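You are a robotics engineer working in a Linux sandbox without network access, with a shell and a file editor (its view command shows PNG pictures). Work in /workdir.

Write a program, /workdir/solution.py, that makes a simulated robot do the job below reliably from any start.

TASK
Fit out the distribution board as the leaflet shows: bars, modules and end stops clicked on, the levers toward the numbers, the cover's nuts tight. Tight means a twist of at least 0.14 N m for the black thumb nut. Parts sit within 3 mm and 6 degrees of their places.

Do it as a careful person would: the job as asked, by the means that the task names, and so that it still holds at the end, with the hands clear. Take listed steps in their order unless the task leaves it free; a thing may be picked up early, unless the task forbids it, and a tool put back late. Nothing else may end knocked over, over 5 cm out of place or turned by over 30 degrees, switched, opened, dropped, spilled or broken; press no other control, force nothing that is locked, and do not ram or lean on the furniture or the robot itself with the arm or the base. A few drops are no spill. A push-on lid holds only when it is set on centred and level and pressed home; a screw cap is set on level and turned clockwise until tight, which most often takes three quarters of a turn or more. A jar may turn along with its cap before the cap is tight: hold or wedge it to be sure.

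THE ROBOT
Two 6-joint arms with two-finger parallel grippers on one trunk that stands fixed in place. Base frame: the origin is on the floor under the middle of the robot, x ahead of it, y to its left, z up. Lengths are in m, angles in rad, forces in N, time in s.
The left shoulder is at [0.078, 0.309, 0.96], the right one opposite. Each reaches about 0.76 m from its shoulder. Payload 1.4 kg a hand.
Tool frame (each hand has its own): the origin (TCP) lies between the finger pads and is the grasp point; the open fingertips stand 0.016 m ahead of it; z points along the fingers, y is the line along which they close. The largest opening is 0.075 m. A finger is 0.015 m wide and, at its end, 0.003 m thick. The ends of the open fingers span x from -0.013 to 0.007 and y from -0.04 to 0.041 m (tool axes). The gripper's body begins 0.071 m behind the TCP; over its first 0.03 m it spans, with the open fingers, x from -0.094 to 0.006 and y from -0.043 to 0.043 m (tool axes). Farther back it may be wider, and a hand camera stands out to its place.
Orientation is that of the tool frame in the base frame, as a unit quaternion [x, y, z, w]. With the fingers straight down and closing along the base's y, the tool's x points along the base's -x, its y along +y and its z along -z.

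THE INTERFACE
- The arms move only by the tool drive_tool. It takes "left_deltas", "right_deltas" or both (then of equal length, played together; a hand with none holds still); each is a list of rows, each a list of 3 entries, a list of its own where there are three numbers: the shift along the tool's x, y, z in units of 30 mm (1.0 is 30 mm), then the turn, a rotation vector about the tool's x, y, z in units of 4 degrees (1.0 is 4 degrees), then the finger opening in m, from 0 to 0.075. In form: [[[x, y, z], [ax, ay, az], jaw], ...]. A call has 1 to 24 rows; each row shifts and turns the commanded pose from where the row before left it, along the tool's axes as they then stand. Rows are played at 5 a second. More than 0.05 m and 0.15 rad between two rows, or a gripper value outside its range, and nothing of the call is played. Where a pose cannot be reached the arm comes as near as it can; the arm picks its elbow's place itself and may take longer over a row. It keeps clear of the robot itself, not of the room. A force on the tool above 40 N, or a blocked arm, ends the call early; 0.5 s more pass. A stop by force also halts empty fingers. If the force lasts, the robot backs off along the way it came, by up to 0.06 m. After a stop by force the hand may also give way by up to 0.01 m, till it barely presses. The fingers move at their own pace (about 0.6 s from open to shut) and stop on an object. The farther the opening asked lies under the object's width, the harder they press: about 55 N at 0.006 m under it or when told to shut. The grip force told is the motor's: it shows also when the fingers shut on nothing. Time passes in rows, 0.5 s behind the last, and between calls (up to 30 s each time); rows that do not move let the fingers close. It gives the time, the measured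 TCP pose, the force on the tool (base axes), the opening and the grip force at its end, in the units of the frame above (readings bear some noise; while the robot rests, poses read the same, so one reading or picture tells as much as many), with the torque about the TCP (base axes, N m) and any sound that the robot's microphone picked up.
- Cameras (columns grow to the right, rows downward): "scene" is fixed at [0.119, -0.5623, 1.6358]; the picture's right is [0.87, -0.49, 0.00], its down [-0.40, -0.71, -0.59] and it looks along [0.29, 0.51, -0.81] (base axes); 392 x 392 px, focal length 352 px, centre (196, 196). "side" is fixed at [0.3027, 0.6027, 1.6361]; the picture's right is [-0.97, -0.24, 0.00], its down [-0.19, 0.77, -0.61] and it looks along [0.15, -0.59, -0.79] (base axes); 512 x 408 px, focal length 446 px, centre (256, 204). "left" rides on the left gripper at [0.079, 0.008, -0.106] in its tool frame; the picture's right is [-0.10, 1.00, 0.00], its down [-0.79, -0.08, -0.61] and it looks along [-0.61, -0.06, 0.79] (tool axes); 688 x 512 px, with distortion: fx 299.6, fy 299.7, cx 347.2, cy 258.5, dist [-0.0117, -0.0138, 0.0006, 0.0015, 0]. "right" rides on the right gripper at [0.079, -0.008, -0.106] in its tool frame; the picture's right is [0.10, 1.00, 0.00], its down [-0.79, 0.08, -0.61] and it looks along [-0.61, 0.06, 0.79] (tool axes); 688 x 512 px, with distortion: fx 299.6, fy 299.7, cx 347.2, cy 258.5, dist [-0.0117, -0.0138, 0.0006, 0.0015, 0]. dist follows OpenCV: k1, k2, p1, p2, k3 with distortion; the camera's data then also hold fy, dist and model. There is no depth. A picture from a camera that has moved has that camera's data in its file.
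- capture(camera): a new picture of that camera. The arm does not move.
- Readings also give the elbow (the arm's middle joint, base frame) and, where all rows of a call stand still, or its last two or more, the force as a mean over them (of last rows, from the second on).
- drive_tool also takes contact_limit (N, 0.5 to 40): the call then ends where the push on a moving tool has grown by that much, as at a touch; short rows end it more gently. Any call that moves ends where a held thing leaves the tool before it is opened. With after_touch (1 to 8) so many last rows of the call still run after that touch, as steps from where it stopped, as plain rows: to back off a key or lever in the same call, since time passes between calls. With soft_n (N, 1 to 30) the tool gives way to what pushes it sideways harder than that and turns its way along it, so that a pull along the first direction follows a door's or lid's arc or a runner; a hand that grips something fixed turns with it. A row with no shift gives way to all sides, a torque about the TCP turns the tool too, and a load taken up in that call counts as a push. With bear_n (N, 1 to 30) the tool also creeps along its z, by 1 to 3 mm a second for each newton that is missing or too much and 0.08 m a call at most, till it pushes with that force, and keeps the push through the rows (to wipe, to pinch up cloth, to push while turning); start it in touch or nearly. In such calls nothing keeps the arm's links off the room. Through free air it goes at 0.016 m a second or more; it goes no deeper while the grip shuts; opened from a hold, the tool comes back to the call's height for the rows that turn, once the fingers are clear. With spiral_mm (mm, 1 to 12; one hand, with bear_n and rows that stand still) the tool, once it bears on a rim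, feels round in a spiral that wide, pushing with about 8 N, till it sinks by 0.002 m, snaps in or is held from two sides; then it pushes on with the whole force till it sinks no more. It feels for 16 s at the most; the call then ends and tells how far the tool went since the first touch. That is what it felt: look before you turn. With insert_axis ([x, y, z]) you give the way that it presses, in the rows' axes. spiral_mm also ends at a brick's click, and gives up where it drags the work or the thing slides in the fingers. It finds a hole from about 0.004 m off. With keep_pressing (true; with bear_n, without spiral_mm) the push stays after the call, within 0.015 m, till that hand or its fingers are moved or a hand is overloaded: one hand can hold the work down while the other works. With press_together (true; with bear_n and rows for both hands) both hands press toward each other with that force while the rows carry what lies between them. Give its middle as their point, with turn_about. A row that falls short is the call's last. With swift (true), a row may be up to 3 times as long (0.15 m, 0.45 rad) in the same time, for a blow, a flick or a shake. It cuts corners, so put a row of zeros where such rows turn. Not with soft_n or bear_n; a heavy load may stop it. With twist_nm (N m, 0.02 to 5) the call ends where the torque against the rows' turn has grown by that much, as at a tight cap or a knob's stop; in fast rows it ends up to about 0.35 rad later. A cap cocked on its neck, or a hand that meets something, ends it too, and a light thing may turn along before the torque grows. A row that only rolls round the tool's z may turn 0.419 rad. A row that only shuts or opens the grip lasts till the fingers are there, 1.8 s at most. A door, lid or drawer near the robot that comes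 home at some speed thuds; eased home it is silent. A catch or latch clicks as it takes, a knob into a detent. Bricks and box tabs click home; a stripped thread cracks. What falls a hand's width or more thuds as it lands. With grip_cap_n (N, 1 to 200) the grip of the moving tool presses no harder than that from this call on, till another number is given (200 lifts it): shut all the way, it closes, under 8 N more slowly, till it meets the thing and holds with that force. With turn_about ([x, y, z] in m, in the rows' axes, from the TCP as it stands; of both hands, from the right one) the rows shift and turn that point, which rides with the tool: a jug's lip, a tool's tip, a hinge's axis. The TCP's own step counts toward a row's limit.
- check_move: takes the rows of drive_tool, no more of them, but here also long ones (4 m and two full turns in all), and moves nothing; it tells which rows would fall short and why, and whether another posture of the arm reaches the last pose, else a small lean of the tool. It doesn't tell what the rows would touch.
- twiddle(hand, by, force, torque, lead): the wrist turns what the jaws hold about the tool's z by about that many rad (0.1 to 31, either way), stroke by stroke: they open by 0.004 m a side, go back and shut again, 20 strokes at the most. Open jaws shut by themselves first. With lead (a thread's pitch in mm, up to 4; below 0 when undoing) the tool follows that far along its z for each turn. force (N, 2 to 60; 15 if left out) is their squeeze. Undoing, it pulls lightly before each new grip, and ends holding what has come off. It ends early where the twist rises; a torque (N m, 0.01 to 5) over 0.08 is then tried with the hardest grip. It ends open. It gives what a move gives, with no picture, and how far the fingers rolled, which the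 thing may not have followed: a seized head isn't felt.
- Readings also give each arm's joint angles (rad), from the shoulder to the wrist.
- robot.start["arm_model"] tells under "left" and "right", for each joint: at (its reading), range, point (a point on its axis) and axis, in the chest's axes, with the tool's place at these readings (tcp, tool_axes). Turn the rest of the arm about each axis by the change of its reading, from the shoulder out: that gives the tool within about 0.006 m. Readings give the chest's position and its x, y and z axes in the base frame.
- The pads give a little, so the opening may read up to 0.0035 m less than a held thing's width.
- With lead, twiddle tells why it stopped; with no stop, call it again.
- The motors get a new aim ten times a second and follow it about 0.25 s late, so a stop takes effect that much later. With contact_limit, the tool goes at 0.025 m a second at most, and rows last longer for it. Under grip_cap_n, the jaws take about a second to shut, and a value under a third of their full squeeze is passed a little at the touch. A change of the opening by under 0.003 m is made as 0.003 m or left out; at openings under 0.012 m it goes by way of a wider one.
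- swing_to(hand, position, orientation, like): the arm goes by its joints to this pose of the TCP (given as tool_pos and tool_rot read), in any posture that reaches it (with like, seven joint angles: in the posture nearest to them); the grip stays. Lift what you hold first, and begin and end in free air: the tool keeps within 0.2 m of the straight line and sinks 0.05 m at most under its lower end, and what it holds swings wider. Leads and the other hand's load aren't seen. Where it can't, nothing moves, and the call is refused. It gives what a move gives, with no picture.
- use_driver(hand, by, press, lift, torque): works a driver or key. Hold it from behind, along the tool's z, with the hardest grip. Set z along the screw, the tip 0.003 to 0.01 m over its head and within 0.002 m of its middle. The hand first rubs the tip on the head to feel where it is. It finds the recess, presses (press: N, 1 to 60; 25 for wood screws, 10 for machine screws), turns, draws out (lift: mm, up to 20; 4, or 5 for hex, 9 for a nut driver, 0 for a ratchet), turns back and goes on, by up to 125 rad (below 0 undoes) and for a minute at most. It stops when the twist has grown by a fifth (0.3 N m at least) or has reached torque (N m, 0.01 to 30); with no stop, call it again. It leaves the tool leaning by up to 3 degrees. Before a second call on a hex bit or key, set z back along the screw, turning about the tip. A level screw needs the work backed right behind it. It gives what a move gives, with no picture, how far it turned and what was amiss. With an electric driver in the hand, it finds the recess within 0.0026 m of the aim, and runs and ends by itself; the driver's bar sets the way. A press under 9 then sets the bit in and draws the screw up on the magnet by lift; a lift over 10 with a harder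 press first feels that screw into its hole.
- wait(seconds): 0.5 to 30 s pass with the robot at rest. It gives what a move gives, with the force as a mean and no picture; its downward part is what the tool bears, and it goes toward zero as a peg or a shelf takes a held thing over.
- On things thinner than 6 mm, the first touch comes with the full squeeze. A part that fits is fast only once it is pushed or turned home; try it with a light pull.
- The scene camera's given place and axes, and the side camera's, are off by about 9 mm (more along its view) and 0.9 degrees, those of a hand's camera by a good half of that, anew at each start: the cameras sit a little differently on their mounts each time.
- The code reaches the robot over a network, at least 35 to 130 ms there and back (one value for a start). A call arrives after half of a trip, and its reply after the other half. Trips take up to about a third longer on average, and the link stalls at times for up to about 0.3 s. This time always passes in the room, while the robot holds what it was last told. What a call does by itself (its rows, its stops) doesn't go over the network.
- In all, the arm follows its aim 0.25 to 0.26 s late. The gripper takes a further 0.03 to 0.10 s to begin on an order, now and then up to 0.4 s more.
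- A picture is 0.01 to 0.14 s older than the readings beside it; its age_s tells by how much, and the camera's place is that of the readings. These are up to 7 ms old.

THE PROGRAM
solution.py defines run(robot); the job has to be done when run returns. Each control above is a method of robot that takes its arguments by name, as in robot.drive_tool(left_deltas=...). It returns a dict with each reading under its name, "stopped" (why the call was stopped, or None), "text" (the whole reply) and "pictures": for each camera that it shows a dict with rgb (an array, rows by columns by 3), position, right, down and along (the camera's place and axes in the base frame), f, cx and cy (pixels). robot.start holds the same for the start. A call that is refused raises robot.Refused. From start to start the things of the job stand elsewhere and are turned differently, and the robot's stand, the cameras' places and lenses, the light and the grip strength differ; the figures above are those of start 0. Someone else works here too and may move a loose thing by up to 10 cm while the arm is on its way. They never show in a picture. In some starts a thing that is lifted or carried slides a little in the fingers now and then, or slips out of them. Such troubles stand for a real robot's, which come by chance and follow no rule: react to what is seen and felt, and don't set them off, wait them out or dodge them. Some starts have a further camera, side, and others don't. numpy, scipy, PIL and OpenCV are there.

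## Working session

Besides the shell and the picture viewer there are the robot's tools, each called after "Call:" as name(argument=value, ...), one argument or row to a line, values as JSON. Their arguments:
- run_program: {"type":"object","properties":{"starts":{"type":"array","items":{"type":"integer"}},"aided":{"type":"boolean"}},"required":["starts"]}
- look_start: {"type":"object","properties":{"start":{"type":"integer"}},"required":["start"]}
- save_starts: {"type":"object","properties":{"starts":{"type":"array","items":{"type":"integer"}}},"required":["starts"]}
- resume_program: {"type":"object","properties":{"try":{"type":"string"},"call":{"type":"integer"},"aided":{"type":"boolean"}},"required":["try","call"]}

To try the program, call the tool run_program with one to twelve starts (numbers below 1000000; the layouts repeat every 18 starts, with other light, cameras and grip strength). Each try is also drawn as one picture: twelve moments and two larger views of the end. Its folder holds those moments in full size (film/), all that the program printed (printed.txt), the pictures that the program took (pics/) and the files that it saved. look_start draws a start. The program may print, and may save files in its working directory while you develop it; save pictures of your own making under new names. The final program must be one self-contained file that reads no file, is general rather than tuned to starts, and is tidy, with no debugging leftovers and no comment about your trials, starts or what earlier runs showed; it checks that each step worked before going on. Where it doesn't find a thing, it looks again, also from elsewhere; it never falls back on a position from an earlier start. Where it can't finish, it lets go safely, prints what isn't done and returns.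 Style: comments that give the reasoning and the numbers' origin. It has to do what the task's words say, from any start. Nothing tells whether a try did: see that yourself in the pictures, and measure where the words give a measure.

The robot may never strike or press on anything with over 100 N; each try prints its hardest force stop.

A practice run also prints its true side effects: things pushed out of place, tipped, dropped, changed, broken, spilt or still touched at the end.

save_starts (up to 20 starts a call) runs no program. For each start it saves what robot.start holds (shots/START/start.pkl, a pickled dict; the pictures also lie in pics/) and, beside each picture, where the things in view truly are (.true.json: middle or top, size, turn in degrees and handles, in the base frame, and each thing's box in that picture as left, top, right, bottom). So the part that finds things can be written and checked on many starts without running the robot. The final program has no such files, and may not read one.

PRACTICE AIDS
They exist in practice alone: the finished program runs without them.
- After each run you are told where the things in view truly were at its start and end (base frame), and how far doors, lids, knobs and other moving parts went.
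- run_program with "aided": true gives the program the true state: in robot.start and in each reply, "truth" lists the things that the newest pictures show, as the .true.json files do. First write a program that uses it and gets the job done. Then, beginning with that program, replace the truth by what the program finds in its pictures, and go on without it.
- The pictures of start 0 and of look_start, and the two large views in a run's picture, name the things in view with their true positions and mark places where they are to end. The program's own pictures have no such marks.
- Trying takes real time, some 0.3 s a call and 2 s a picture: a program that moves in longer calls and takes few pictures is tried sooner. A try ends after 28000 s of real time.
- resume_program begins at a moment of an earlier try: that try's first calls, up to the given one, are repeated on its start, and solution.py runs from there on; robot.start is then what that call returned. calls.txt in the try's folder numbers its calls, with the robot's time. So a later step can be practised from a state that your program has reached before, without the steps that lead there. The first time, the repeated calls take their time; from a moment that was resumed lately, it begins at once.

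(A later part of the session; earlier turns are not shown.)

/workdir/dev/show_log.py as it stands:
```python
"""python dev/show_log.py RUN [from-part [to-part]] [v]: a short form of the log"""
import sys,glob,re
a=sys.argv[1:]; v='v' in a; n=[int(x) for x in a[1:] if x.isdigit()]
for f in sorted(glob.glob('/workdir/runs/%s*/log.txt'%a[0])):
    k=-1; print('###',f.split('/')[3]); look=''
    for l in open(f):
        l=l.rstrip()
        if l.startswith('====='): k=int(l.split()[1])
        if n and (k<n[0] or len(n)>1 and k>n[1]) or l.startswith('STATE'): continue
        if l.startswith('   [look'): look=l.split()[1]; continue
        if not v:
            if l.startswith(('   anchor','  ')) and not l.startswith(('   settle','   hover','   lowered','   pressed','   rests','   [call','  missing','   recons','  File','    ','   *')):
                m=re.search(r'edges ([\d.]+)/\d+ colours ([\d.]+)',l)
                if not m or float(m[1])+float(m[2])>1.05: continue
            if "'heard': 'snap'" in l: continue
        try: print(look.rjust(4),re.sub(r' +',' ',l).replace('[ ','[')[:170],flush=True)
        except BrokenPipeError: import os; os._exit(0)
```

```bash
cd /workdir; cat src/i_scene.py src/h_things.py
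```

```text
# ---------------------------------------------------------------------------
# What is known of the scene, and how pictures improve it
# ---------------------------------------------------------------------------
def calibrate_camera(arm, shots):
    """Where the camera truly sits on the hand, from the outlines of the fingers at some openings."""
    along, pivot = arm.mount[:3, 2], arm.mount[:3, 3]
    doubt = spread(4.5, 0.4)
    doubt[:3, :3] += np.outer(along, along) * (6 * MM) ** 2
    backdrop, T = pose((0, 0, 0.6), DOWN), arm.mount
    for _ in range(2):
        T, covariance, scores = pose(T[:3, 3], arm.mount[:3, :3]), doubt, []
        for picture, jaw in shots:
            found = fit(View(picture, T), fingers_at(FINGERS, np.eye(4), jaw), [Body(PALMS[arm.side], np.eye(4))],
                        backdrop, pivot, covariance + spread(0.1, 0.01))
            T, covariance = inv(found.move) @ T, found.covariance
            scores.append(found.score)
    if np.median(scores) < 0.5:
        raise Trouble("the %s camera does not show its fingers clearly" % arm.name)
    arm.mount = T


def pose_doubt(thing, shift, turn):
    """The covariance of a loose thing's pose, from so many mm and degrees in the ways in which it is free."""
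    return spread((shift, shift, 0.01), (0.01, 0.01, turn)) if thing.flat else spread(shift, 1.5 * turn)


class Scene:
    def __init__(self, calibration, arms):
        self.calibration, self.arms = calibration, arms
        self.base = Thing(BASE_KIND, calibration.board())
        self.fixtures = []  # the busbar's stand and the leaflet
        self.table_low, self.table_high = np.array([-0.3, -0.6]), np.array([0.38, 0.6])  # in the board's frame
        self.things = []

    def view(self, arm, picture=None):
        """A new picture of a hand's camera."""
        view = View(picture or arm.picture(), None)
        view.arm, view.q, view.jaw = arm, arm.q, arm.width
        view.other_q, view.other_jaw = arm.other.q, arm.other.width
        self.place_camera(view)
        return view

    def place_camera(self, view):
        arm = view.arm
        tool, other = self.calibration.tool(arm.side, view.q), self.calibration.tool(-arm.side, view.other_q)
        view.T = tool @ arm.mount
        arm.carry()
        view.hand = (fingers_at(FINGER_MASKS, tool, view.jaw) + fingers_at(FINGER_MASKS, other, view.other_jaw)
                     + [Body(PALMS[arm.side], tool), Body(PALMS[-arm.side], other)])

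    def board_parts(self):
        return [self.base] + [thing for thing in self.things if thing.fitted]

    def anchor(self, view):
        """Learn the arm's errors from the base and the parts fitted to it."""
        calibration, pivot = self.calibration, self.base.T[:3, 3]
        calibration.move_to(view.arm.side, view.q)
        self.place_camera(view)
        H = -calibration.sensitivity(view.arm.side, view.q, pivot)
        prior = H @ calibration.P @ H.T + spread(0.1, 0.02)
        found = fit(view, self.board_parts(), [t for t in self.things if not t.fitted], TABLE, pivot, prior, True)
        if found.score > 0.45 and found.count > 60:
            calibration.learn(H, prior, found.twist, found.covariance)
            self.place_camera(view)
        return found

    def sight_base(self, view, guesses, doubt):
        """The best fit of the base from some guesses of its pose, as a sighting for the calibration; or None."""
        fits = [(fit(view, [Body(BASE, T)], [], TABLE, T[:3, 3], spread(20, 5), True, search=doubt), T) for T in guesses]
        fits = [(found.score, found, T) for found, T in fits if found.count > 120 and found.score > 0.52]
        if fits:
            _, found, T = max(fits, key=lambda entry: entry[0])
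            return view.arm.side, view.q, view.arm.mount @ inv(view.T) @ found.move @ T, found.covariance
        return None

    def calibrate(self, views):
        """Find the base in the survey's views, and from that the errors of both arms."""
        sightings = {}
        for view in views:
            self.place_camera(view)
            if any(seen.arm is view.arm for seen in sightings):
                # The slots in the rail repeat every 18 mm, so a fit can catch one slot off.
                guesses = [self.base.T @ pose((0, dy * MM, 0)) for dy in (0, 18, -18)]
            else:
                table = TableMap([view], TABLE, (0.3, -0.45), (0.75, 0.45))
                guesses = [T for _, T in table.candidates(BASE_KIND, BASE_KIND.rests[0], 4, angles=np.arange(-24, 25, 3) * DEG)]
            sighting = self.sight_base(view, guesses, spread((8, 8, 10), 1.5))
            if sighting:
                sightings[view] = sighting
                self.calibration.refit(sightings.values())
                self.base.T = self.calibration.board()
        if len({view.arm for view in sightings}) < 2:
            raise Trouble("the base is not seen by both hands")
        for view in views:
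            self.place_camera(view)
        again = [self.sight_base(view, [self.base.T], spread(3, 0.5)) for view in views]
        self.calibration.refit([sighting for sighting in again if sighting])
        self.base.T = self.calibration.board()
        self.calibration.fix_board()

    def others(self, thing):
        return [other for other in [self.base] + self.fixtures + self.things if other is not thing]

    def best_views(self, views, thing, count):
        """The views that show a thing largest and least hidden."""
        others, ranked = self.others(thing), []
        points = apply(thing.T, thing.shape.points[::max(1, len(thing.shape.points) // 25)])
        for view in views:
            rays = points - view.T[:3, 3]
            reach = np.linalg.norm(rays, axis=1)
            rays /= reach[:, None]
            shown = view.inside(view.project(points), 6) & (rays @ view.T[:3, 2] > 0.4)
            if shown.mean() > 0.5:
                shown &= cast(others + view.hand, view.T[:3, 3], rays, TABLE)[0] > reach - 3 * MM
                ranked.append((shown.mean() ** 2 / reach.mean(), view))
        return [view for worth, view in sorted(ranked, key=lambda entry: -entry[0])[:count] if worth > 0.4]

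    def try_pose(self, views, kind, T, flat=True):
        """Refine a guess in the best views. Gives the thing and a score: edges plus colours, 2 at the most."""
        thing = Thing(kind, T)
        thing.flat = flat
        views, others = self.best_views(views, thing, 3), self.others(None)
        doubt, scores = pose_doubt(thing, 4, min(8.0, 0.35 / kind.shape.radius)), [(0.0, 1e-3)]
        for view in views + views[:1] * (not flat):
            pivot = thing.middle()
            prior = doubt + spread(1.2, 0.3)
            found = fit(view, [thing], others, TABLE, pivot, prior)
            colours, shown = colour_match(view, Body(kind.shape, found.move @ thing.T), others)
            scores.append((found.score + colours, shown + 0.05))
            if found.score > 0.4:
                gain = doubt @ np.linalg.inv(prior)
                thing.T = twisted(thing.T, gain @ found.twist, pivot)
                doubt = doubt - gain @ (prior - found.covariance) @ gain.T + pose_doubt(thing, 0.5, 0.5)
        scores, weights = np.transpose(scores)
        return thing, float(scores @ weights / weights.sum())

    def try_propped(self, views, thing):
        """A thing that lies on the base or the stand is higher than on the table, and may lean: try some ways."""
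        long_axis = thing.T[:3, np.argmax(thing.shape.high - thing.shape.low)]
        tried = []
        for lean in (0, 25, -25):
            T = twisted(thing.T, np.concatenate([3 * MM * Z, long_axis * lean * DEG]), thing.middle())
            while clearance([Body(thing.shape, T)], [self.base] + self.fixtures[:1]) < -2 * MM:
                T = shifted(T, 2 * MM * Z)
            tried.append(self.try_pose(views, thing.kind, T, False))
        return max(tried, key=lambda entry: entry[1])

    def missing(self, kind):
        return kind.count - sum(thing.kind is kind for thing in self.things)

    def search(self, views, kinds, rests=slice(None), in_base=False, enough=1.2):
        """Add the missing things of some kinds. Kinds that look alike compete for each place."""
        if not any(self.missing(kind) for kind in kinds):
            return
        taken, tried = self.things + self.fixtures[1:] + [self.base] * (not in_base), []
        table = TableMap(views, self.base.T, self.table_low, self.table_high, taken)
        for kind in kinds:
            for rest in kind.rests[rests] if self.missing(kind) else ():
                guesses = table.candidates(kind, rest, self.missing(kind) + 2, taken)
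                for score, T in guesses:
                    if score > 0.55 * guesses[0][0]:
                        tried.append(self.try_pose(views, kind, T))
                        if clearance(tried[-1][:1], [self.base] + self.fixtures[:1]) < -1 * MM and in_base:
                            tried[-1] = self.try_propped(views, tried[-1][0])
        for thing, score in sorted(tried, key=lambda entry: -entry[1]):
            if score > enough and self.missing(thing.kind) and all(overlap(thing, other) < 0.3 for other in self.things):
                self.things.append(thing)
                thing.score = score
                self.reconsider(views, thing)

    def agreement(self, views, body, others):
        """How well edges and colours agree with a body that is already in place, 2 at the most."""
        scores = [fit(view, [body], others, TABLE, body.middle(), spread(1.0, 0.5)).score + colour_match(view, body, others)[0]
                  for view in views]
        return sum(scores) / max(len(scores), 1)

    def reconsider(self, views, thing):
        """Change a thing for a look-alike that suits the views better. Gives whether it changed."""
        views, others = self.best_views(views, thing, 6), self.others(thing)
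        best, change = self.agreement(views, thing, others) + 0.03, None
        for kind, T in look_alikes(thing):
            if kind is thing.kind or self.missing(kind) or any(t.kind is kind and not t.fitted for t in self.things):
                score = self.agreement(views, Body(kind.shape, T), others)
                if score > best:
                    best, change = score, (kind, T)
        if change:
            if DEBUG: print('   reconsidered', thing.kind.name, change[0].name, best)
            kind, thing.T = change
            if kind is not thing.kind and not self.missing(kind):
                twin = next(t for t in self.things if t.kind is kind and not t.fitted)
                twin.kind, twin.shape = thing.kind, thing.shape
            thing.kind, thing.shape = kind, kind.shape
        return bool(change)

    def find_fixtures(self, views):
        """The table's edges, the leaflet behind the board, and the stand in front of it."""
        table = TableMap(views, self.base.T, self.table_low, self.table_high)
        wood = table.layer(0, WOOD) > 210
        xs, ys = table.places[:, 0, 0], table.places[0, :, 1]
        rows, columns = xs[wood.mean(1) > 0.2], ys[wood.mean(0) > 0.15]
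        self.table_low, self.table_high = np.array([rows[0], columns[0]]), np.array([rows[-1], columns[-1]])
        # The leaflet is 0.4 m wide and leans back by 20 degrees from a line 0.3 m behind the board's middle.
        bare = np.convolve(wood[(xs > 0.31) & (xs < 0.34)].mean(0), np.ones(int(0.4 / table.CELL)), "same")
        y = ys[np.where(np.abs(ys) < 0.1, bare, np.inf).argmin()] / MM
        leaflet = Shape([Solid([(x, y + dy, z) for x, z in ((297, 0), (405, 310), (480, 0)) for dy in (-220, 220)], "unknown")], 8)
        stand = Body(REST, self.base.T @ pose((-0.135, 0, 0)))
        for view in self.best_views(views, stand, 2):
            found = fit(view, [stand], [self.base], TABLE, stand.middle(), spread((3, 3, 0.3), (0.1, 0.1, 2)))
            if found.score > 0.4:
                stand.T = found.move @ stand.T
        self.fixtures = [stand, Body(leaflet, self.base.T)]

    def find_things(self, views):
        """Look for all that is missing, first in the ways in which each thing usually lies."""
        breakers = [KINDS[band + " breaker"] for band in ("yellow", "blue", "red", "green")]
        self.search(views, [KINDS["cover"]])
        self.search(views, breakers, slice(1))
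        self.search(views, [KINDS["busbar"]], in_base=True, enough=1.0)
        for names in (("blue bar", "green bar"), ("main switch", "leakage breaker", "blank module"),
                      ("end stop", "cable entry", "thumb nut")):
            self.search(views, [KINDS[name] for name in names])
        self.search(views, list(KINDS.values()), enough=1.0)

    def locate(self, view, thing, shift=3.0, turn=4.0):
        """Measure a loose thing anew; it may be so many mm and degrees from where it is believed. Gives its score."""
        calibration, pivot, others = self.calibration, thing.middle(), self.others(thing)
        H = -calibration.sensitivity(view.arm.side, view.q, pivot)
        doubt = pose_doubt(thing, shift, turn)
        prior = H @ calibration.P @ H.T + doubt + spread(0.1, 0.05)
        found = fit(view, [thing], others, TABLE, pivot, prior)
        colours, shown = colour_match(view, Body(thing.shape, found.move @ thing.T), others)
        if found.score > 0.4 and found.score + colours > 0.9:
            calibration.learn(H, prior, found.twist, found.covariance)
            thing.T = twisted(thing.T, doubt @ np.linalg.solve(prior, found.twist), pivot)
            if view.arm.other.held is thing:
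                view.arm.other.grip = inv(view.arm.other.tool()) @ thing.T
            self.place_camera(view)
        if DEBUG: print('   locate', thing.kind.name, 'edges %.2f/%d colours %.2f shown %.2f' % (found.score, found.count, colours, shown), found.twist[:3] / MM, found.twist[3:] / DEG)
        return found.score + colours

    def fit_held(self, view, grip, doubt):
        """The best grip within about `doubt` mm or degrees of a given one, and its score. The flat jaws leave a thing
        little freedom but to slide and swivel."""
        thing, tool = view.arm.held, view.T @ inv(view.arm.mount)
        body, axes = Body(thing.shape, tool @ grip), np.kron(np.eye(2), tool[:3, :3])
        pivot = body.middle()
        prior = axes @ spread((doubt, 0.4, doubt), np.array([0.4, 1.4, 0.4]) * doubt) @ axes.T
        found = fit(view, [body], self.others(thing), TABLE, pivot, moved_covariance(prior, apply(tool, PAD), pivot))
        # Only its apparent size tells its distance, and bevelled edges make that 0.3 mm unsure. So a change of
        # distance is believed as far as the thing is seen to have slid across the picture too.
        ray, twist = pivot - view.T[:3, 3], found.twist.copy()
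        along = (twist[:3] @ unit(ray)) * unit(ray)
        unsure, slid = 0.3 * MM * norm(ray) / thing.shape.radius, norm(twist[:3] - along) + 0.3 * MM
        twist[:3] -= along * unsure ** 2 / (unsure ** 2 + slid ** 2)
        return found.score, inv(tool) @ twisted(body.T, twist, pivot)

    def locate_held(self, view):
        """Measure how the thing sits in the hand. One picture leaves some of that open, so the grip as it was first
        known is kept in mind until another suits the picture clearly better: then the thing has slid."""
        arm = view.arm
        colours, shown = colour_match(view, arm.held, self.others(arm.held))
        if shown < 0.55 * arm.most_shown:
            return
        arm.most_shown = max(arm.most_shown, shown)
        score, grip = self.fit_held(view, arm.first_grip, arm.grip_doubt)
        swivels = (0,) if score > 0.45 else (0, -20, 20)
        tries = [self.fit_held(view, twisted(arm.grip, np.array([0, 0, 0, 0, angle * DEG, 0]), PAD), 5.0) for angle in swivels]
        other_score, other = max(tries, key=lambda entry: entry[0])
        if DEBUG: print('   held', arm.held.kind.name, 'edges %.2f/0 colours %.2f shown %.2f' % (score, colours, shown), grip_change(arm.first_grip, grip), 'wide %.2f' % other_score, grip_change(arm.first_grip, other))
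        if other_score > max(score + 0.12, 0.45):
            if DEBUG: print('   * slid', grip_change(arm.first_grip, other), '%.2f %.2f' % (score, other_score))
            arm.grip = arm.first_grip = other
            arm.grip_doubt = 1.5
        elif score > 0.4:
            arm.grip = grip
        arm.carry()


# ---------------------------------------------------------------------------
# Kinds of things, and finding them on the table
# ---------------------------------------------------------------------------
HALF_TURN = pose(R=rz(math.pi))
UPRIGHT, ON_FLANK, ON_FACE = [np.eye(3)], [rx(90 * DEG), rx(-90 * DEG)], [ry(90 * DEG), ry(-90 * DEG)]


class Kind:
    """A shape, how many there are, the ways in which it comes to lie, and the turns that leave it the same."""

    def __init__(self, name, count, shape, rests, same=()):
        self.name, self.count, self.shape = name, count, shape
        self.same = [np.eye(4)] + list(same)
        self.rests = [self.resting(R) for R in rests]

    def resting(self, R):
        """Its pose when it lies in this way on the plane z = 0, with its middle over the origin."""
        middle = R @ self.shape.middle
        return pose((-middle[0], -middle[1], -(self.shape.corners @ R[2]).min()), R)


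BASE_KIND = Kind("base", 1, BASE, UPRIGHT)
KINDS = {kind.name: kind for kind in (
    [Kind("cover", 1, COVER, UPRIGHT, [HALF_TURN])]
    + [Kind(band + " breaker", BANDS[2:].count(band), make_module(18, band), UPRIGHT + ON_FLANK)
       for band in ("yellow", "blue", "red", "green")]
    + [Kind(band + " bar", 1, make_bar(band), UPRIGHT + ON_FACE[:1], [HALF_TURN]) for band in ("blue", "green")]
    + [Kind("main switch", 1, make_module(36, "red"), UPRIGHT + ON_FLANK),
       Kind("leakage breaker", 1, make_module(36, "black"), UPRIGHT + ON_FLANK),
       Kind("blank module", 1, make_module(18, None), UPRIGHT + ON_FLANK[:1], [HALF_TURN]),
       Kind("busbar", 1, BUSBAR, UPRIGHT + ON_FACE[:1], [HALF_TURN]),
       Kind("end stop", 2, STOP, UPRIGHT + ON_FLANK[:1], [HALF_TURN]),
       Kind("cable entry", 2, ENTRY, UPRIGHT + ON_FACE[:1], [HALF_TURN]),
       Kind("thumb nut", 2, NUT, UPRIGHT)])}


class Thing(Body):
    def __init__(self, kind, T):
        super().__init__(kind.shape, T)
        self.kind = kind
        self.fitted = False
        self.flat = True  # it lies on the bare table, which tells its height and tilt


def look_alikes(thing):
    """Other kinds and poses that would fill nearly the same outline."""
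    shape = thing.shape
    if shape is BUSBAR:  # its pins repeat every 18 mm
        return [(thing.kind, thing.T @ pose((0, y * MM, 0))) for y in (-18, 18)]
    if shape.high[2] > 0.072:  # a module with a lever: the other way round, or with another colour
        return [(kind, thing.T @ turn) for kind in KINDS.values() for turn in (np.eye(4), HALF_TURN)
                if np.allclose(kind.shape.high, shape.high) and (kind is not thing.kind or turn is HALF_TURN)]
    return []


def footprint(body):
    return cv2.convexHull(apply(body.T, body.shape.corners)[:, :2].astype(np.float32))[:, 0]


def overlap(a, b):
    """The share of the smaller footprint that lies in the other."""
    a, b = footprint(a) / MM, footprint(b) / MM
    return cv2.intersectConvexConvex(a, b)[0] / min(cv2.contourArea(a), cv2.contourArea(b))


class TableMap:
    """The colours that some views show at each place and height over the table, on a grid in the frame T.

    What the hands and the known bodies hide or explain is left out. Beside the table all counts as bare.
    """

    CELL, BORDER = 2 * MM, 30

    def __init__(self, views, T, low, high, known=()):
        self.views, self.T, self.low, self.layers = views, T, np.array(low) - self.BORDER * self.CELL, {}
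        high = np.array(high) + self.BORDER * self.CELL
        self.places = np.moveaxis(np.mgrid[self.low[0]:high[0]:self.CELL, self.low[1]:high[1]:self.CELL], 0, -1)
        self.beside = np.pad(np.zeros(np.array(self.places.shape[:2]) - 2 * self.BORDER, bool), self.BORDER, constant_values=True)
        self.free = [self.uncovered(view, known) for view in views]

    def uncovered(self, view, known):
        coarse = np.mgrid[2:view.size[1]:6, 2:view.size[0]:6][::-1]
        eye, rays = view.T[:3, 3], view.rays(coarse.reshape(2, -1).T)
        owner = cast(view.hand + list(known), eye, rays, shifted(TABLE, -9 * Z))[3]
        # The floor would pass for a dark thing, so beyond the table's edge only plain white counts.
        cell = (apply(inv(self.T), eye + rays * cast([], eye, rays, TABLE)[0][:, None])[:, :2] - self.low) / self.CELL
        on_table = ((cell > self.BORDER) & (cell < np.array(self.beside.shape) - self.BORDER)).all(1)
        free = (owner < 0) & (on_table | (colour_chances(view)[WHITE, coarse[1], coarse[0]].ravel() > 235))
        free = cv2.erode(free.reshape(coarse.shape[1:]).astype(np.uint8), np.ones((2, 2), np.uint8))
        return cv2.resize(free, tuple(view.size.tolist()), interpolation=cv2.INTER_NEAREST)

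    def layer(self, level, family):
        """The mean chance (0 to 255) of a family at a height of so many cells. Wood counts if any view shows it."""
        if (level, family) not in self.layers:
            shape = self.places.shape[:2]
            # Every fourth cell is projected and the rest filled in between.
            P = apply(self.T, np.insert(self.places[::4, ::4] + 1.5 * self.CELL, 2, level * self.CELL, axis=2))
            total, weights = np.zeros(shape, np.float32), np.full(shape, 1e-3, np.float32)
            for view, free in zip(self.views, self.free):
                ray = P - view.T[:3, 3]
                reach = np.linalg.norm(ray, axis=2)
                # Near and steep views are sharper and less often blocked.
                weight = (ray[..., 2] / reach) ** 2 * (0.3 / reach) * (ray @ view.T[:3, 2] > 0.5 * reach)
                fine = cv2.resize(np.dstack([view.project(P), weight]).astype(np.float32), None, fx=4, fy=4)[:shape[0], :shape[1]]
                uv = np.ascontiguousarray(fine[..., :2])
                weight = fine[..., 2] * cv2.remap(free, uv, None, cv2.INTER_NEAREST)
                seen = cv2.remap(colour_chances(view)[family], uv, None, cv2.INTER_LINEAR)
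                total = np.maximum(total, seen * (weight > 0.05)) if family == WOOD else total + seen * weight
                weights += weight
            total = np.where(self.beside | (weights < 0.05), 200, total) if family == WOOD else total / weights
            self.layers[level, family] = total.astype(np.uint8)
        return self.layers[level, family]

    def candidates(self, kind, rest, count, taken=(), angles=None):
        """The likeliest poses of a thing that lies in a given way: its top's colours, with wood all round."""
        body = Body(kind.shape, rest)
        corners = apply(rest, kind.shape.corners)
        half = corners.max(0)[:2]
        step = max(1.5 * MM, math.sqrt(4 * half[0] * half[1] / 400))
        xs, ys = (np.arange(-(h // step + 0.5), h // step + 1) * step for h in half + 5 * MM)
        xy = np.stack(np.meshgrid(xs, ys), -1).reshape(-1, 2)
        eye = 20 * Z
        rays = np.column_stack([xy, np.zeros(len(xy))]) - eye
        rays /= np.linalg.norm(rays, axis=1, keepdims=True)
        dist, paint, _, owner = cast([body], eye, rays, np.eye(4))
        level = np.round((eye[2] + dist * rays[:, 2]) / self.CELL).astype(int)
        family = FAMILY[paint]
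        gap = kind.shape.depth(apply(inv(rest), np.column_stack([xy, np.full(len(xy), corners[:, 2].mean())])))
        use = np.where(owner == 0, True, gap > 2.5 * MM)
        xy, level, family = xy[use], level[use], family[use]
        # Few heights, and at most 40 samples of a family, keep the search quick.
        for value in np.unique(level):
            if (level == value).sum() < 4:
                family[level == value] = -1
        rng = np.random.default_rng(0)
        groups = [rng.permutation(np.nonzero(family == f)[0]) for f in np.unique(family[family >= 0])]
        weights = np.array([len(group) ** 0.3 for group in groups])
        groups = [group[:40] for group in groups]

        # Only places near enough of its most telling colour, and outside the things found so far, are tried.
        key = max(set(family) - {WOOD, -1}, key=lambda f: (f > BLACK and f != BRASS, (family == f).sum()))
        mine = np.nonzero(family == key)[0]
        near = int(np.linalg.norm(xy[mine], axis=1).min() / self.CELL) + 3
        likely = cv2.blur(self.layer(int(np.median(level[mine])), key), (3, 3)) > 60
        likely = cv2.dilate(likely.astype(np.uint8), np.ones((2 * near + 1,) * 2, np.uint8))
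        likely[self.beside] = 0
        for thing in taken:
            outline = footprint(Body(thing.shape, inv(self.T) @ thing.T))
            cv2.fillConvexPoly(likely, ((outline - self.low) / self.CELL).astype(np.int32)[:, ::-1], 0)
        stride = 1 if kind.shape.radius < 0.025 else 2 if kind.shape.radius < 0.1 else 3
        cells = np.argwhere(likely[::stride, ::stride]) * stride
        if angles is None:
            whole = 2 * math.pi / (len(kind.same) if rest[2, 2] > 0.9 else 1)
            angles = np.arange(0, whole, min(15 * DEG, 6 * MM / norm(half))) if kind.shape is not NUT else np.zeros(1)
        columns = likely.shape[1]
        flat, scores = cells @ (columns, 1), np.ones((len(angles), len(cells)), np.float32)
        for angle, score in zip(angles, scores):
            shifts = np.round(xy @ rz(angle)[:2, :2].T / self.CELL).astype(int) @ (columns, 1)
            # A product over the families: each of them has to be there.
            for group, weight in zip(groups, weights / weights.sum()):
                total = sum(self.layer(level[i], family[i]).take(flat + shifts[i], mode="clip").astype(np.uint16) for i in group)
                score *= (0.02 + total / (255 * len(group))) ** weight
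        found = []
        for _ in range(count if len(cells) else 0):
            here = np.linalg.norm(cells - cells[scores.max(0).argmax()], axis=1) * self.CELL < max(0.02, half.min())
            local, best = scores[:, here], scores.max()
            # A nearly square thing may suit a place at several angles.
            for _ in range(3):
                a, k = np.unravel_index(local.argmax(), local.shape)
                if local[a, k] > max(0.25, 0.88 * best):
                    found.append((local[a, k], self.T @ pose((*self.places[tuple(cells[here][k])], 0), rz(angles[a])) @ rest))
                local[np.cos(angles - angles[a]) > 0.6] = 0
            scores[:, here] = 0
        return found
```

```bash
cd /workdir; cat src/l_plan.py; python dev/show_log.py runs/032_start0 | head -60
```

```text
# ---------------------------------------------------------------------------
# Planning a thing's way to its seat. A thing may lie on its side, or where
# only one arm reaches, so it may have to be set down or handed over on the way.
# ---------------------------------------------------------------------------
JAW_ROOM = 12 * MM  # how much wider than the thing the jaws are when they come and go
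TIGHT_ROOM = 5 * MM  # the same in the board and wherever else there is little space
SET_DOWN_COST, HAND_OVER_COST = 1.0, 1.2
MEETING = np.array([0.38, 0.0, TABLE_Z + 0.2])  # where the hands meet: high enough to clear the board with either

# One move of a plan: what to do with which arm, the thing's pose then, the tool's pose in the thing's frame,
# the thing's width between the jaws, how much wider these are when open, and how they lean until they shut.
Step = namedtuple("Step", "verb arm T grasp width room lean")


def hand_spheres(tools, widths):
    """A few balls (centres, radii) round each of a stack of hands, for a quick test of two hands against each other."""
    finger = np.array([(0, 3, 10, 5), (-7, 4, -3, 11), (-12, 6, -20, 17), (-20, 10, -40, 24)])
    body = [(x, y, -75, 36) for x in (-20, -70) for y in (-20, 20)] + [(-44, 0, -130, 45), (-44, 0, -185, 50), (85, 0, -120, 38)]
    balls = np.vstack([finger, finger * (1, -1, 1, 1), body]) * MM
    centres = balls[:, :3] + widths[:, None, None] / 2 * np.outer([1] * 4 + [-1] * 4 + [0] * len(body), Y)
    return np.einsum("nij,nkj->nki", tools[:, :3, :3], centres) + tools[:, None, :3, 3], balls[:, 3]


def over_table(hand):
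    """Whether the fingertips and the gripper's body stay above the table."""
    return height_of(hand) > 0.8 * MM and height_of(hand[2:]) > 4 * MM


def leaning(angle):
    """A turn of the tool about its pads, toward one of the fingers."""
    return pose(PAD, rx(angle)) @ pose(-PAD)


class Planner:
    """Shortest chains over holds (an arm with a grasp). Reach is tested for all at once, room only where it matters."""

    def __init__(self, scene, thing, doubt=0.0, without=(), away_from=None):
        self.scene, self.thing, self.arms, self.away_from = scene, thing, scene.arms, away_from
        self.obstacles = [other for other in scene.others(thing) if other not in without]
        self.holder = next((arm for arm in self.arms if arm.held is thing), None)
        grasps = Grasps.of(thing.kind)
        self.G, self.width, cost = grasps.T, grasps.width, grasps.cost
        if self.holder:
            self.G, self.width = np.vstack([self.G, [inv(self.holder.grip)]]), np.append(self.width, self.holder.holding)
            cost = np.append(cost, 0.0)
        self.count = len(self.G)
        # After a failure some noise in the costs makes the next plan differ from the last.
        self.cost = np.tile(cost, 2) + doubt * np.random.default_rng().random(2 * self.count)
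        if self.holder:
            self.cost[[self.count - 1, -1]] = np.inf

    def arm(self, hold):
        return self.arms[hold // self.count]

    def hand(self, hold, T, room=0.0, back=0.0):
        g = hold % self.count
        return hand_at(self.arm(hold).side, T @ self.G[g] @ pose(-back * Z), min(self.width[g] + room, WIDE_OPEN))

    def reach(self, T, care, way_out, chosen=None, lean=0.0):
        """The cost of each hold with the thing at each of a stack of poses. The hand has to get away by `way_out`
        too: straight up, or if that is negative back along its fingers. A tilted hand and a nearly straight elbow
        make for less exact work, which counts by `care`."""
        chosen = np.arange(self.count) if chosen is None else chosen
        tools = T[None] @ (self.G[chosen, None] @ leaning(lean))
        away = tools.copy()
        away[..., :3, 3] += way_out * (Z if way_out > 0 else tools[..., :3, 2])
        costs = np.full((2, self.count, len(T)), np.inf, np.float32)
        for cost, arm in zip(costs, self.arms):
            room = np.minimum(*(arm.calibration.rough_motors(arm.side, poses_)[1] for poses_ in (tools, away)))
            tilt = np.arccos(np.clip(-tools[..., 2, 2], -1, 1))
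            cost[chosen] = np.where(room > 0.1, care * tilt ** 2 + (4 + 14 * care) * np.maximum(0, 0.45 - room) ** 2, np.inf)
            if way_out < 0:  # each wrist stays on its own side, and above the things on the table
                wrist = tools[..., :3, 3] + tools[..., :3, :3] @ WRIST
                cost[chosen] += np.where((arm.side * (wrist[..., 1] - MEETING[1]) > 0.06) & (wrist[..., 2] > MEETING[2]), 0, np.inf)
        return costs.reshape(2 * self.count, len(T))

    def crowding(self, hold, hand, least):
        """A cost for the hand's nearness to other things; infinite under the least gap."""
        if not over_table(hand) or gap(links_at(self.arm(hold).side, hand[2].T), self.obstacles, 6 * MM) < 5 * MM:
            return np.inf
        free = clearance(hand, self.obstacles, 10 * MM)
        return np.inf if free < least else 0.5 * (1 - free / (10 * MM)) ** 2

    def access(self, hold, T, lean=0.0):
        """A cost for getting the open jaws round the thing, and how much room they can have."""
        g, side = hold % self.count, self.arm(hold).side
        tool = T @ self.G[g] @ leaning(lean)
        # The arm is soft, so a fingertip that meets the base's floor a millimetre early does no harm.
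        for room, least, rise, extra in ((JAW_ROOM, 2, 0, 0.0), (TIGHT_ROOM, 0.8, not self.thing.flat, 0.5)):
            hand = hand_at(side, shifted(tool, rise * MM * Z), self.width[g] + room)
            if not lean or clearance(hand, [Body(self.thing.shape, T)], 2 * MM) > least * MM / 2:
                cost = self.crowding(hold, hand, least * MM)
                if cost < np.inf:
                    return cost + extra, room
        return np.inf, 0.0

    def starts(self):
        """The cost of taking the thing from where it lies with each hold, and the manner: the lean and the jaws' room.

        The cover lies beyond the reach of an upright hand, but its thin rib lines up with leaning jaws as they shut.
        A thing that is propped up does not need jaws that slant just as it does, either.
        """
        if self.holder:
            return np.where(np.arange(2 * self.count) == (self.arms.index(self.holder) + 1) * self.count - 1, 0.0, np.inf), None
        thing = self.thing
        most = 35 if thing.shape is COVER else 0 if thing.flat else 10
        leans = np.arange(-most, most + 1, 5) * DEG
        cost = self.cost[:, None] + np.hstack([self.reach(thing.T[None], 0.3, 0.04, lean=lean) + abs(lean) for lean in leans])
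        room = np.zeros(cost.shape)
        for hold, k in zip(*np.nonzero(np.isfinite(cost))):
            extra, room[hold, k] = self.access(hold, thing.T, leans[k])
            cost[hold, k] += extra
        return cost.min(1), [(leans[k], room[hold, k]) for hold, k in enumerate(cost.argmin(1))]

    def finishes(self, seat):
        """The cost of fitting the thing with each hold, and which of its like poses that is for.

        The bars' holders are so far off that a bar may have to lean a little until it is pressed on.
        """
        leans = (0, 4, -4, 8, -8) if self.thing.kind.name.endswith(" bar") else (0,)
        targets = np.array([seat @ turn @ pose(R=ry(lean * DEG)) for turn in self.thing.kind.same for lean in leans])
        cost = self.reach(targets, 1.2, 0.04) + np.tile(np.square(leans) / 25, len(self.thing.kind.same))
        if self.thing.shape is NUT:  # there has to be room to turn it
            cost += np.max([self.reach(targets @ pose(R=rz(angle * DEG)), 1.2, 0.01) for angle in (-30, 30)], 0)
        cost[cost > cost.min(1, keepdims=True) + 1] = np.inf
        for hold, k in zip(*np.nonzero(np.isfinite(cost))):
            # The jaws' pads give by a millimetre, so a finger that laps onto a neighbour's face would catch on it.
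            least = (0.3 if hold % self.count == self.count - 1 and self.holder else 1.5) * MM
            cost[hold, k] += self.crowding(hold, self.hand(hold, targets[k], -2 * MM), least) / 2
            if np.isfinite(cost[hold, k]):
                cost[hold, k] += self.crowding(hold, self.hand(hold, targets[k], TIGHT_ROOM), least - 1 * MM) / 2
        return cost.min(1), targets[cost.argmin(1)]

    def free_places(self):
        """Spots on the bare table that suit the left arm, the right arm or both, each with its distance to the nearest thing."""
        scene = self.scene
        low, high = scene.table_low + 0.04, np.minimum(scene.table_high - 0.04, (0.2, 0.5))
        spots = np.mgrid[low[0]:high[0]:0.015, low[1]:high[1]:0.015].reshape(2, -1).T
        spots = apply(scene.base.T, np.column_stack([spots, np.zeros(len(spots))]))
        outlines = [footprint(body) for body in self.obstacles]
        free = np.array([min(-cv2.pointPolygonTest(outline, (x, y), True) for outline in outlines) for x, y, _ in spots])
        left, right = (np.linalg.norm((spots - shoulder(side))[:, :2], axis=1) for side in (1, -1))
        usable, places = (free > 0.025) & (np.minimum(left, right) < 0.56), []
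        if self.away_from:
            usable &= np.linalg.norm(spots - self.away_from.middle(), axis=1) > 0.22
        for distance in (np.maximum(left, right), left, right) * 8:
            if usable.any():
                k = np.where(usable, np.minimum(free, 0.07) - 0.4 * np.maximum(0, distance - 0.42), -1).argmax()
                places.append((spots[k], free[k]))
                usable &= np.linalg.norm(spots - spots[k], axis=1) > 0.04
        return places

    def set_downs(self):
        """Poses on the table, and the cost of each hold at each."""
        kind, places, targets, costs = self.thing.kind, self.free_places(), [], []
        yaws = turns(2, np.arange(0, 360, 30) * DEG)
        for rest in kind.rests[kind.shape is BUSBAR:]:  # the busbar cannot stand on its pins
            above = [g for g in range(self.count) if over_table(self.hand(g, shifted(rest, TABLE_Z * Z), JAW_ROOM))]
            for spot, free in places if above else ():
                stack = poses(spot, yaws) @ rest
                stack = stack[[clearance([Body(kind.shape, T)], self.obstacles, 0.012) >= 0.012 for T in stack]]
                targets += list(stack)
                costs.append(self.reach(stack, 0.3, 0.04, np.array(above)) + np.float32(3 * max(0, 0.07 - free)))
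        return targets, np.hstack(costs + [np.full((2 * self.count, 1), np.inf, np.float32)])

    def hand_overs(self):
        """For each pair of a left and a right grasp, the cost of holding the thing with both, and its pose then."""
        targets = poses(MEETING, Rotation.random(400, random_state=0).as_matrix()) @ pose(-self.thing.shape.middle)
        left, right = np.split(np.hstack([self.reach(part, 0.1, -0.04) for part in np.split(targets, 8)]), 2)
        centres, radii = hand_spheres(self.G, self.width + JAW_ROOM / 2)
        costs, best = np.full((self.count, self.count), np.inf, np.float32), np.zeros((self.count, self.count), int)
        for g in range(self.count):
            free = (cdist(centres[g], centres.reshape(-1, 3)).reshape(len(radii), self.count, -1) - radii).min(2)
            free = (free - radii[:, None]).min(0)
            both = left[g] + right[free > 0]
            costs[g, free > 0] = both.min(1) + 0.3 * np.maximum(0, 1 - free[free > 0] / 0.015)
            best[g, free > 0] = both.argmin(1)
        return costs, best, targets

    def hands_fit(self, a, b):
        """Whether each of two hands can come and go along its fingers while the other holds the thing."""
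        here = np.eye(4)
        return all(clearance(self.hand(moving, here, JAW_ROOM, back), self.hand(still, here), 5 * MM) > 4 * MM
                   and clearance(self.hand(moving, here, JAW_ROOM, back), [Body(self.thing.shape, here)], 3 * MM) > 2 * MM
                   for moving, still in ((a, b), (b, a)) for back in (0, 0.015, 0.035))

    def step(self, verb, hold, T, lean=0.0, room=JAW_ROOM):
        return Step(verb, self.arm(hold), T, self.G[hold % self.count], self.width[hold % self.count], room, lean)

    def plan(self, seat, park=False):
        """The cheapest steps to the seat and their cost. To park the thing, they begin by setting it down."""
        (start, manners), n = self.starts(), self.count
        finish, seats = self.finishes(seat)
        if not (np.isfinite(start).any() and np.isfinite(finish).any()):
            return [], np.inf
        first = [] if self.holder else ["pick"]
        hold = (start + finish).argmin()
        if start[hold] + finish[hold] < start.min() + finish.min() + SET_DOWN_COST and not park:
            return [self.step(verb, hold, self.thing.T, *manners[hold]) for verb in first] + [self.step("fit", hold, seats[hold])], (start + finish)[hold]
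        places, on_table = self.set_downs()
        pairs, best, meetings = self.hand_overs()
        checked = set()
        for _ in range(600):
            # Costs after 0, 1, 2 and 3 changes of hold, with the way each was reached.
            levels, ways = [start], []
            for level in range(3):
                have = np.nonzero(np.isfinite(levels[-1]))[0]
                if not len(have) or (level == 2 and np.isfinite(levels[2] + finish).any()):
                    break
                put = levels[-1][have, None] + on_table[have]
                taken = on_table + put.min(0) + np.float32(SET_DOWN_COST)
                given = np.vstack([pairs + levels[-1][n:], pairs.T + levels[-1][:n]]) + np.float32(HAND_OVER_COST)
                if park and level == 0:
                    given[:] = np.inf
                place, giver = taken.argmin(1), given.argmin(1) + n * (np.arange(2 * n) < n)
                by_table = taken.min(1) <= given.min(1)
                ways.append((np.where(by_table, have[put.argmin(0)][place], giver), np.where(by_table, place, -1)))
                levels.append(np.minimum(taken.min(1), given.min(1)) + self.cost)
            totals = np.array(levels) + finish
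            totals[:int(park)] = np.inf
            level, hold = np.unravel_index(totals.argmin(), totals.shape)
            total, steps, sound = totals[level, hold], [self.step("fit", hold, seats[hold])], True
            if not np.isfinite(total):
                break
            for before, place in ways[:level][::-1]:
                before, place = before[hold], place[hold]
                if place >= 0:
                    steps = [self.step("set down", before, places[place]), self.step("pick", hold, places[place])] + steps
                    for key in {(before, place), (hold, place)} - checked:
                        checked.add(key)
                        extra = self.crowding(key[0], self.hand(key[0], places[place], JAW_ROOM), 5 * MM)
                        on_table[key] += extra
                        sound &= extra < 0.05
                else:
                    pair = min(before, hold), max(before, hold) - n
                    steps = [self.step("offer", before, meetings[best[pair]]), self.step("take", hold, meetings[best[pair]])] + steps
                    if not self.hands_fit(before, hold):
                        pairs[pair], sound = np.inf, False
                hold = before
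            if sound:
                return [self.step(verb, hold, self.thing.T, *manners[hold]) for verb in first] + steps, total
        return [], np.inf

    def slides(self):
        """Level shifts along which the thing meets nothing and stays on the table."""
        thing, scene, shifts = self.thing, self.scene, []
        lifted = Body(thing.shape, shifted(thing.T, (not thing.flat) * 2 * MM * Z))
        least = min(5 * MM, clearance([lifted], self.obstacles) - 0.5 * MM)
        for angle in np.arange(0, 360, 15) * DEG + heading(scene.base.T):
            for length in (0.01, *np.arange(0.02, 0.22, 0.02)):
                moved = Body(thing.shape, shifted(lifted.T, length * rz(angle) @ X))
                inside = [(apply(inv(scene.base.T), body.middle())[:2] - scene.table_low).min() for body in (thing, moved)]
                if clearance([moved], self.obstacles) < least or inside[1] < min(inside[0], 0.04):
                    break
                shifts.append(length * rz(angle) @ X)
        return shifts

    def finger_presses(self, arm, out):
        """Poses of the shut hand with a fingertip on the thing's top, the best first. Rolled on its side, the hand
        can tilt farthest and so reach farthest."""
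        thing, found = self.thing, []
        top = thing.middle() + Z * (1 - cast([thing], thing.middle() + Z, -Z[None], TABLE)[0][0])
        ring = [7 * MM * rz(a) @ X - 1 * MM * Z for a in np.arange(6)]
        points = [top] + [top - d * out for d in (0.008, 0.016, 0.024) if thing.shape.depth(apply(inv(thing.T), top - d * out + ring)).max() < 0]
        tips = np.vstack([apply(finger.T, finger.shape.corners) for finger in fingers_at(FINGERS, np.eye(4), 0)])
        tips = tips[tips[:, 2] > 0.016]
        for swerve, tilt, roll in itertools.product(range(-30, 31, 15), range(0, 71, 5), range(-90, 91, 45)):
            R = rz(math.atan2(out[1], out[0]) + swerve * DEG) @ ry(-tilt * DEG) @ rz(math.pi + roll * DEG) @ DOWN
            lowest = tips[tips @ R[2] < (tips @ R[2]).min() + 0.1 * MM].mean(0)
            for point in points:
                T = pose(point - R @ lowest, R)
                room = arm.calibration.rough_motors(arm.side, T)[1]
                if room > 0.1:
                    found.append((0.3 * (tilt * DEG) ** 2 + 4 * max(0, 0.45 - room) ** 2 + 10 * norm(point - top), T))
        return [T for _, T in sorted(found, key=lambda entry: entry[0])]

    def drag(self):
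        """A step that draws the thing, with a fingertip pressed on its top, to where a hand can take it, or failing
        that a good way nearer; or None."""
        thing = self.thing
        arm = min(self.arms, key=lambda arm: norm(thing.middle() - shoulder(arm.side)))
        out = (thing.middle() - shoulder(arm.side)) * (1, 1, 0)
        shifts = self.slides() if apply(thing.T, thing.shape.corners)[:, 2].max() < TABLE_Z + 0.04 else []  # else it would tip
        above = [g for g in range(self.count) if over_table(self.hand(g, thing.T, JAW_ROOM))]
        if not (shifts and above):
            return None

        def free(T):
            hand = hand_at(arm.side, T, 0) + links_at(arm.side, T)
            return (arm.calibration.rough_motors(arm.side, T)[1] > 0.1 and gap(hand[2:], self.obstacles, 7 * MM) > 6 * MM
                    and clearance(hand[:2], self.obstacles, 4 * MM) > 3 * MM)

        presses = list(itertools.islice(filter(free, self.finger_presses(arm, unit(out))), 40))
        ends = np.array([shifted(thing.T, shift) for shift in shifts])
        picks = self.cost[:, None] + self.reach(ends, 0.3, 0.04, np.array(above))
        options = []
        for shift, end, cost in zip(shifts, ends, picks.T):
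            holds = [hold for hold in np.argsort(cost)[:10 if thing.flat else 60] if np.isfinite(cost[hold])]
            worth = min((cost[hold] + self.access(hold, end)[0] for hold in holds), default=np.inf)
            if worth < np.inf or norm(out + shift) < norm(out) - 0.03 and norm(out) > 0.56:
                options.append((min(worth, 10 * norm(out + shift)) + 3 * norm(shift), shift, end))
        for _, shift, end in sorted(options, key=lambda entry: entry[0]):
            for T in presses:
                if all(free(shifted(T, share * shift)) for share in np.arange(1, 0, -0.02 / norm(shift))):
                    return Step("drag", arm, end, inv(thing.T) @ T, 0.0, 0.0, 0.0)
        return None


def blocker_of(scene, thing):
    """The loose thing that most keeps the hands from another, which they can neither take nor drag; or None."""
    side = 1 if thing.middle()[1] > 0 else -1
    way = thing.middle() + 0.07 * unit((shoulder(side) - thing.middle()) * (1, 1, 0))
    near = [other for other in scene.things if other is not thing and not other.fitted and other.shape is not COVER
            and norm(other.middle() - way) < 0.17]
    near.sort(key=lambda other: norm(other.middle() - way))
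    for without in [[other] for other in near] + [near[:count] for count in range(2, len(near) + 1)]:
        planner = Planner(scene, thing, without=without)
        if np.isfinite(planner.starts()[0]).any() or planner.drag():
            return min(without, key=lambda other: norm(other.middle() - shoulder(side)))
    return None
```

```bash
cd /workdir; cat dev/show_log.py; ls runs | tail -8; ls runs/032_start0; sed -n '/===== 18/,$p' runs/032_start0/log.txt | head -60
```

```text
"""python dev/show_log.py RUN [from-part [to-part]] [v]: a short form of the log"""
import sys,glob,re
a=sys.argv[1:]; v='v' in a; n=[int(x) for x in a[1:] if x.isdigit()]
for f in sorted(glob.glob('/workdir/runs/%s*/log.txt'%a[0])):
    k=-1; print('###',f.split('/')[3]); look=''
    for l in open(f):
        l=l.rstrip()
        if l.startswith('====='): k=int(l.split()[1])
        if n and (k<n[0] or len(n)>1 and k>n[1]) or l.startswith('STATE'): continue
        if l.startswith('   [look'): look=l.split()[1]; continue
        if not v:
            if l.startswith(('   anchor','  ')) and not l.startswith(('   settle','   hover','   lowered','   pressed','   rests','   [call','  missing','   recons','  File','    ','   *')):
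                m=re.search(r'edges ([\d.]+)/\d+ colours ([\d.]+)',l)
                if not m or float(m[1])+float(m[2])>1.05: continue
            if "'heard': 'snap'" in l: continue
        try: print(look.rjust(4),re.sub(r' +',' ',l).replace('[ ','[')[:170],flush=True)
        except BrokenPipeError: import os; os._exit(0)
028_start0
029_start0
030_start0
031_start0
032_start0
032_start3
032_start5
032_start7
calls.txt
film
film.png
log.txt
looks.pkl
moves.pkl
p17.state
p18.state
pics
printed.txt
solution.py
===== 18 thumb nut
STATE p18 at call 52 t 90.3
PLAN thumb nut piL30/22 fiL30/22 1.1 t=90 call 52 cpu 44
   anchor 0.69/215 [-1.61  -0.237  1.303] [-0.054 -0.035 -0.195]
   [look 55 left]
   locate thumb nut edges 0.84/78 colours 0.87 shown 1.00 [-2.303 -0.407 -0.027] [-0.004  0.001 -0.083]
   anchor 0.65/76 [-0.639  0.005  0.172] [-0.082  0.076  0.04 ]
   [look 57 left]
   locate thumb nut edges 0.51/83 colours 0.95 shown 1.00 [-0.075 -0.002 -0.055] [-0.01  -0.008  0.526]
   closed 20.4 on 22.0 miss [0.838 0.064 0.408]
   anchor 0.68/111 [ 0.367 -0.067  0.732] [-0.128 -0.027  0.082]
   held thumb nut edges 0.52/0 colours 0.67 shown 0.96 [-0.   0.1  0.1][ 0.   2.1 -0. ] wide 0.47 [-0.3  0.2 -0.5][ 0.2 -1.1 -0. ]
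   [look 62 left]
PLAN thumb nut fiL32/22 1.1 t=108 call 62 cpu 45
   anchor 0.66/450 [-0.237  1.903 -1.407] [ 0.13   0.198 -0.118]
   held thumb nut edges 0.77/0 colours 0.72 shown 0.95 [-0.3  0.1 -0.2][ 0.1  0.1 -0. ] wide 0.79 [ 0.  -0.1 -0.3][ 0.1  1.3 -0.3]
   [look 64 left]
   settle 3 [-0.842  0.056  1.144] miss 0.9 room 1.02 [ 0.1 -0.4  1.2]
   anchor 0.68/422 [0.147 0.28  0.294] [-0.024  0.026  0.011]
   held thumb nut edges 0.77/0 colours 0.73 shown 0.95 [-0.3  0.1 -0.1][ 0.1  0.2 -0. ] wide 0.78 [ 0.  -0.1 -0.3][-0.2  1.3 -0.1]
   [look 69 left]
   settle 4 [-1.051  0.995  0.636] miss 1.5 room 1.09 [-3.8  0.8 -3. ]
   hover off [-1.1  1.  11.6] turn [-0.2 -0.4 -0.1] F [-3.8  0.8 -3. ] w 20.4
   lowered off [-1.4  0.4 10. ] turn [-0.1 -0.1 -0.1] F [-5.   1.7  7.5] w 20.4
   hover off [ 0.2  0.1 11.7] turn [-0.2 -0.3 -0.1] F [-3.6  1.3  0.7] w 20.4
   lowered off [ 5.8 -3.8  7.6] turn [-0.8 -1.6 -0.1] F [ 1.7 -1.4  4.1] w 20.4
   settle 4 [ 0.822 -0.319  1.114] miss 0.9 room 1.09 [ 6.9 -3.9  0.5]
   hover off [ 0.9 -0.7 12.1] turn [-0.1 -0.2 -0.1] F [ 6.9 -3.9  0.5] w 20.4
   lowered off [ 1.2 -1.7 11.1] turn [-0.3 -0.5 -0.1] F [ 2.5 -0.5  7.4] w 20.4
   anchor 0.38/425 [-0.483 -0.021 -0.194] [ 0.016 -0.117 -0.009]
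   held thumb nut edges 0.80/0 colours 0.74 shown 0.95 [-0.3  0.1 -0.1][-0.   0.2  0. ] wide 0.80 [-0.3  0.2 -0.2][0.  0.2 0.1]
   [look 87 left]
   settle 4 [0.696 0.001 0.832] miss 0.7 room 1.09 [ 3.7 -2.1  1. ]
   hover off [ 1.   0.4 11.8] turn [-0.1 -0.2  0. ] F [ 3.7 -2.1  1. ] w 20.4
   lowered off [ 2.6 -1.4 10.9] turn [-0.3 -0.8 -0. ] F [ 1.  -1.2  9. ] w 20.4
   settle 4 [ 0.986 -0.387  0.827] miss 1.1 room 1.09 [ 2.4 -1.6  1. ]
   hover off [ 0.4 -0.5 11.8] turn [-0.  -0.2 -0.1] F [ 2.4 -1.6  1. ] w 20.4
   lowered off [ 2.2 -1.7 10.9] turn [-0.3 -0.9 -0.1] F [ 1.3 -0.4  8.5] w 20.4
   settle 4 [-1.409  1.056  0.092] miss 1.8 room 1.09 [-4.7  1.7  2.4]
   hover off [-0.9  0.7 11.1] turn [0.  0.  0.1] F [-4.7  1.7  2.4] w 20.4
   lowered off [-1.1 -0.2 10. ] turn [ 0.  -0.  -0.1] F [-2.   0.6  8.6] w 20.4
   anchor 0.67/388 [ 0.163 -0.236  0.327] [-0.034  0.005  0.027]
   held thumb nut edges 0.79/0 colours 0.74 shown 0.95 [-0.3  0.1 -0.1][0.  0.3 0. ] wide 0.78 [-0.3  0.2 -0.1][0.  0.3 0.1]
   [look 106 left]
   hover off [-0.6  0.5 11. ] turn [-0.   0.  -0.1] F [-2.5  0.5  0.7] w 20.4
   lowered off [-1.1  0.   9.6] turn [ 0.1  0.1 -0.1] F [-1.3 -0.1  8.5] w 20.4
   settle 4 [-0.254  0.872 -0.1  ] miss 0.9 room 1.09 [-4.8  0.4 -0.1]
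   hover off [-0.6  0.2 10.9] turn [-0.1  0.  -0. ] F [-4.8  0.4 -0.1] w 20.4
   lowered off [-1.4 -0.3  9.5] turn [-0.   0.1 -0.2] F [-1.  -0.6  8.5] w 20.4
   settle 4 [-1.41  -0.132 -0.293] miss 1.4 room 1.09 [-6.3  2.3  1. ]
   hover off [-0.6  0.1 10.7] turn [ 0.   0.1 -0.2] F [-6.3  2.3  1. ] w 20.4
   lowered off [-0.9 -0.   9.7] turn [ 0.   0.1 -0.2] F [-1.7 -0.5  9.8] w 20.4
   anchor 0.64/415 [ 0.249  0.537 -0.029] [0.006 0.023 0.01 ]
   held thumb nut edges 0.80/0 colours 0.74 shown 0.95 [-0.3  0.1 -0.1][ 0.   0.5 -0. ] wide 0.80 [-0.3  0.2 -0.1][0.  0.6 0. ]
   [look 124 left]
   settle 4 [ 1.643 -0.214  0.798] miss 1.7 room 1.10 [ 4.2 -2.8  2. ]
   hover off [ 0.8  0.1 11.8] turn [-0.1 -0.1 -0. ] F [ 4.2 -2.8  2. ] w 20.4
   lowered off [ 5.2 -2.4 10.7] turn [-0.7 -1.2 -0. ] F [-1.1  0.6  8.1] w 20.4
   hover off [ 0.6 -1.1 11.6] turn [-0.1 -0.1 -0.1] F [ 2.5 -2.   1.6] w 20.4
   lowered off [ 5.9 -3.6  7.1] turn [-0.8 -1.5 -0. ] F [-0.2  0.4  4.5] w 20.4
```

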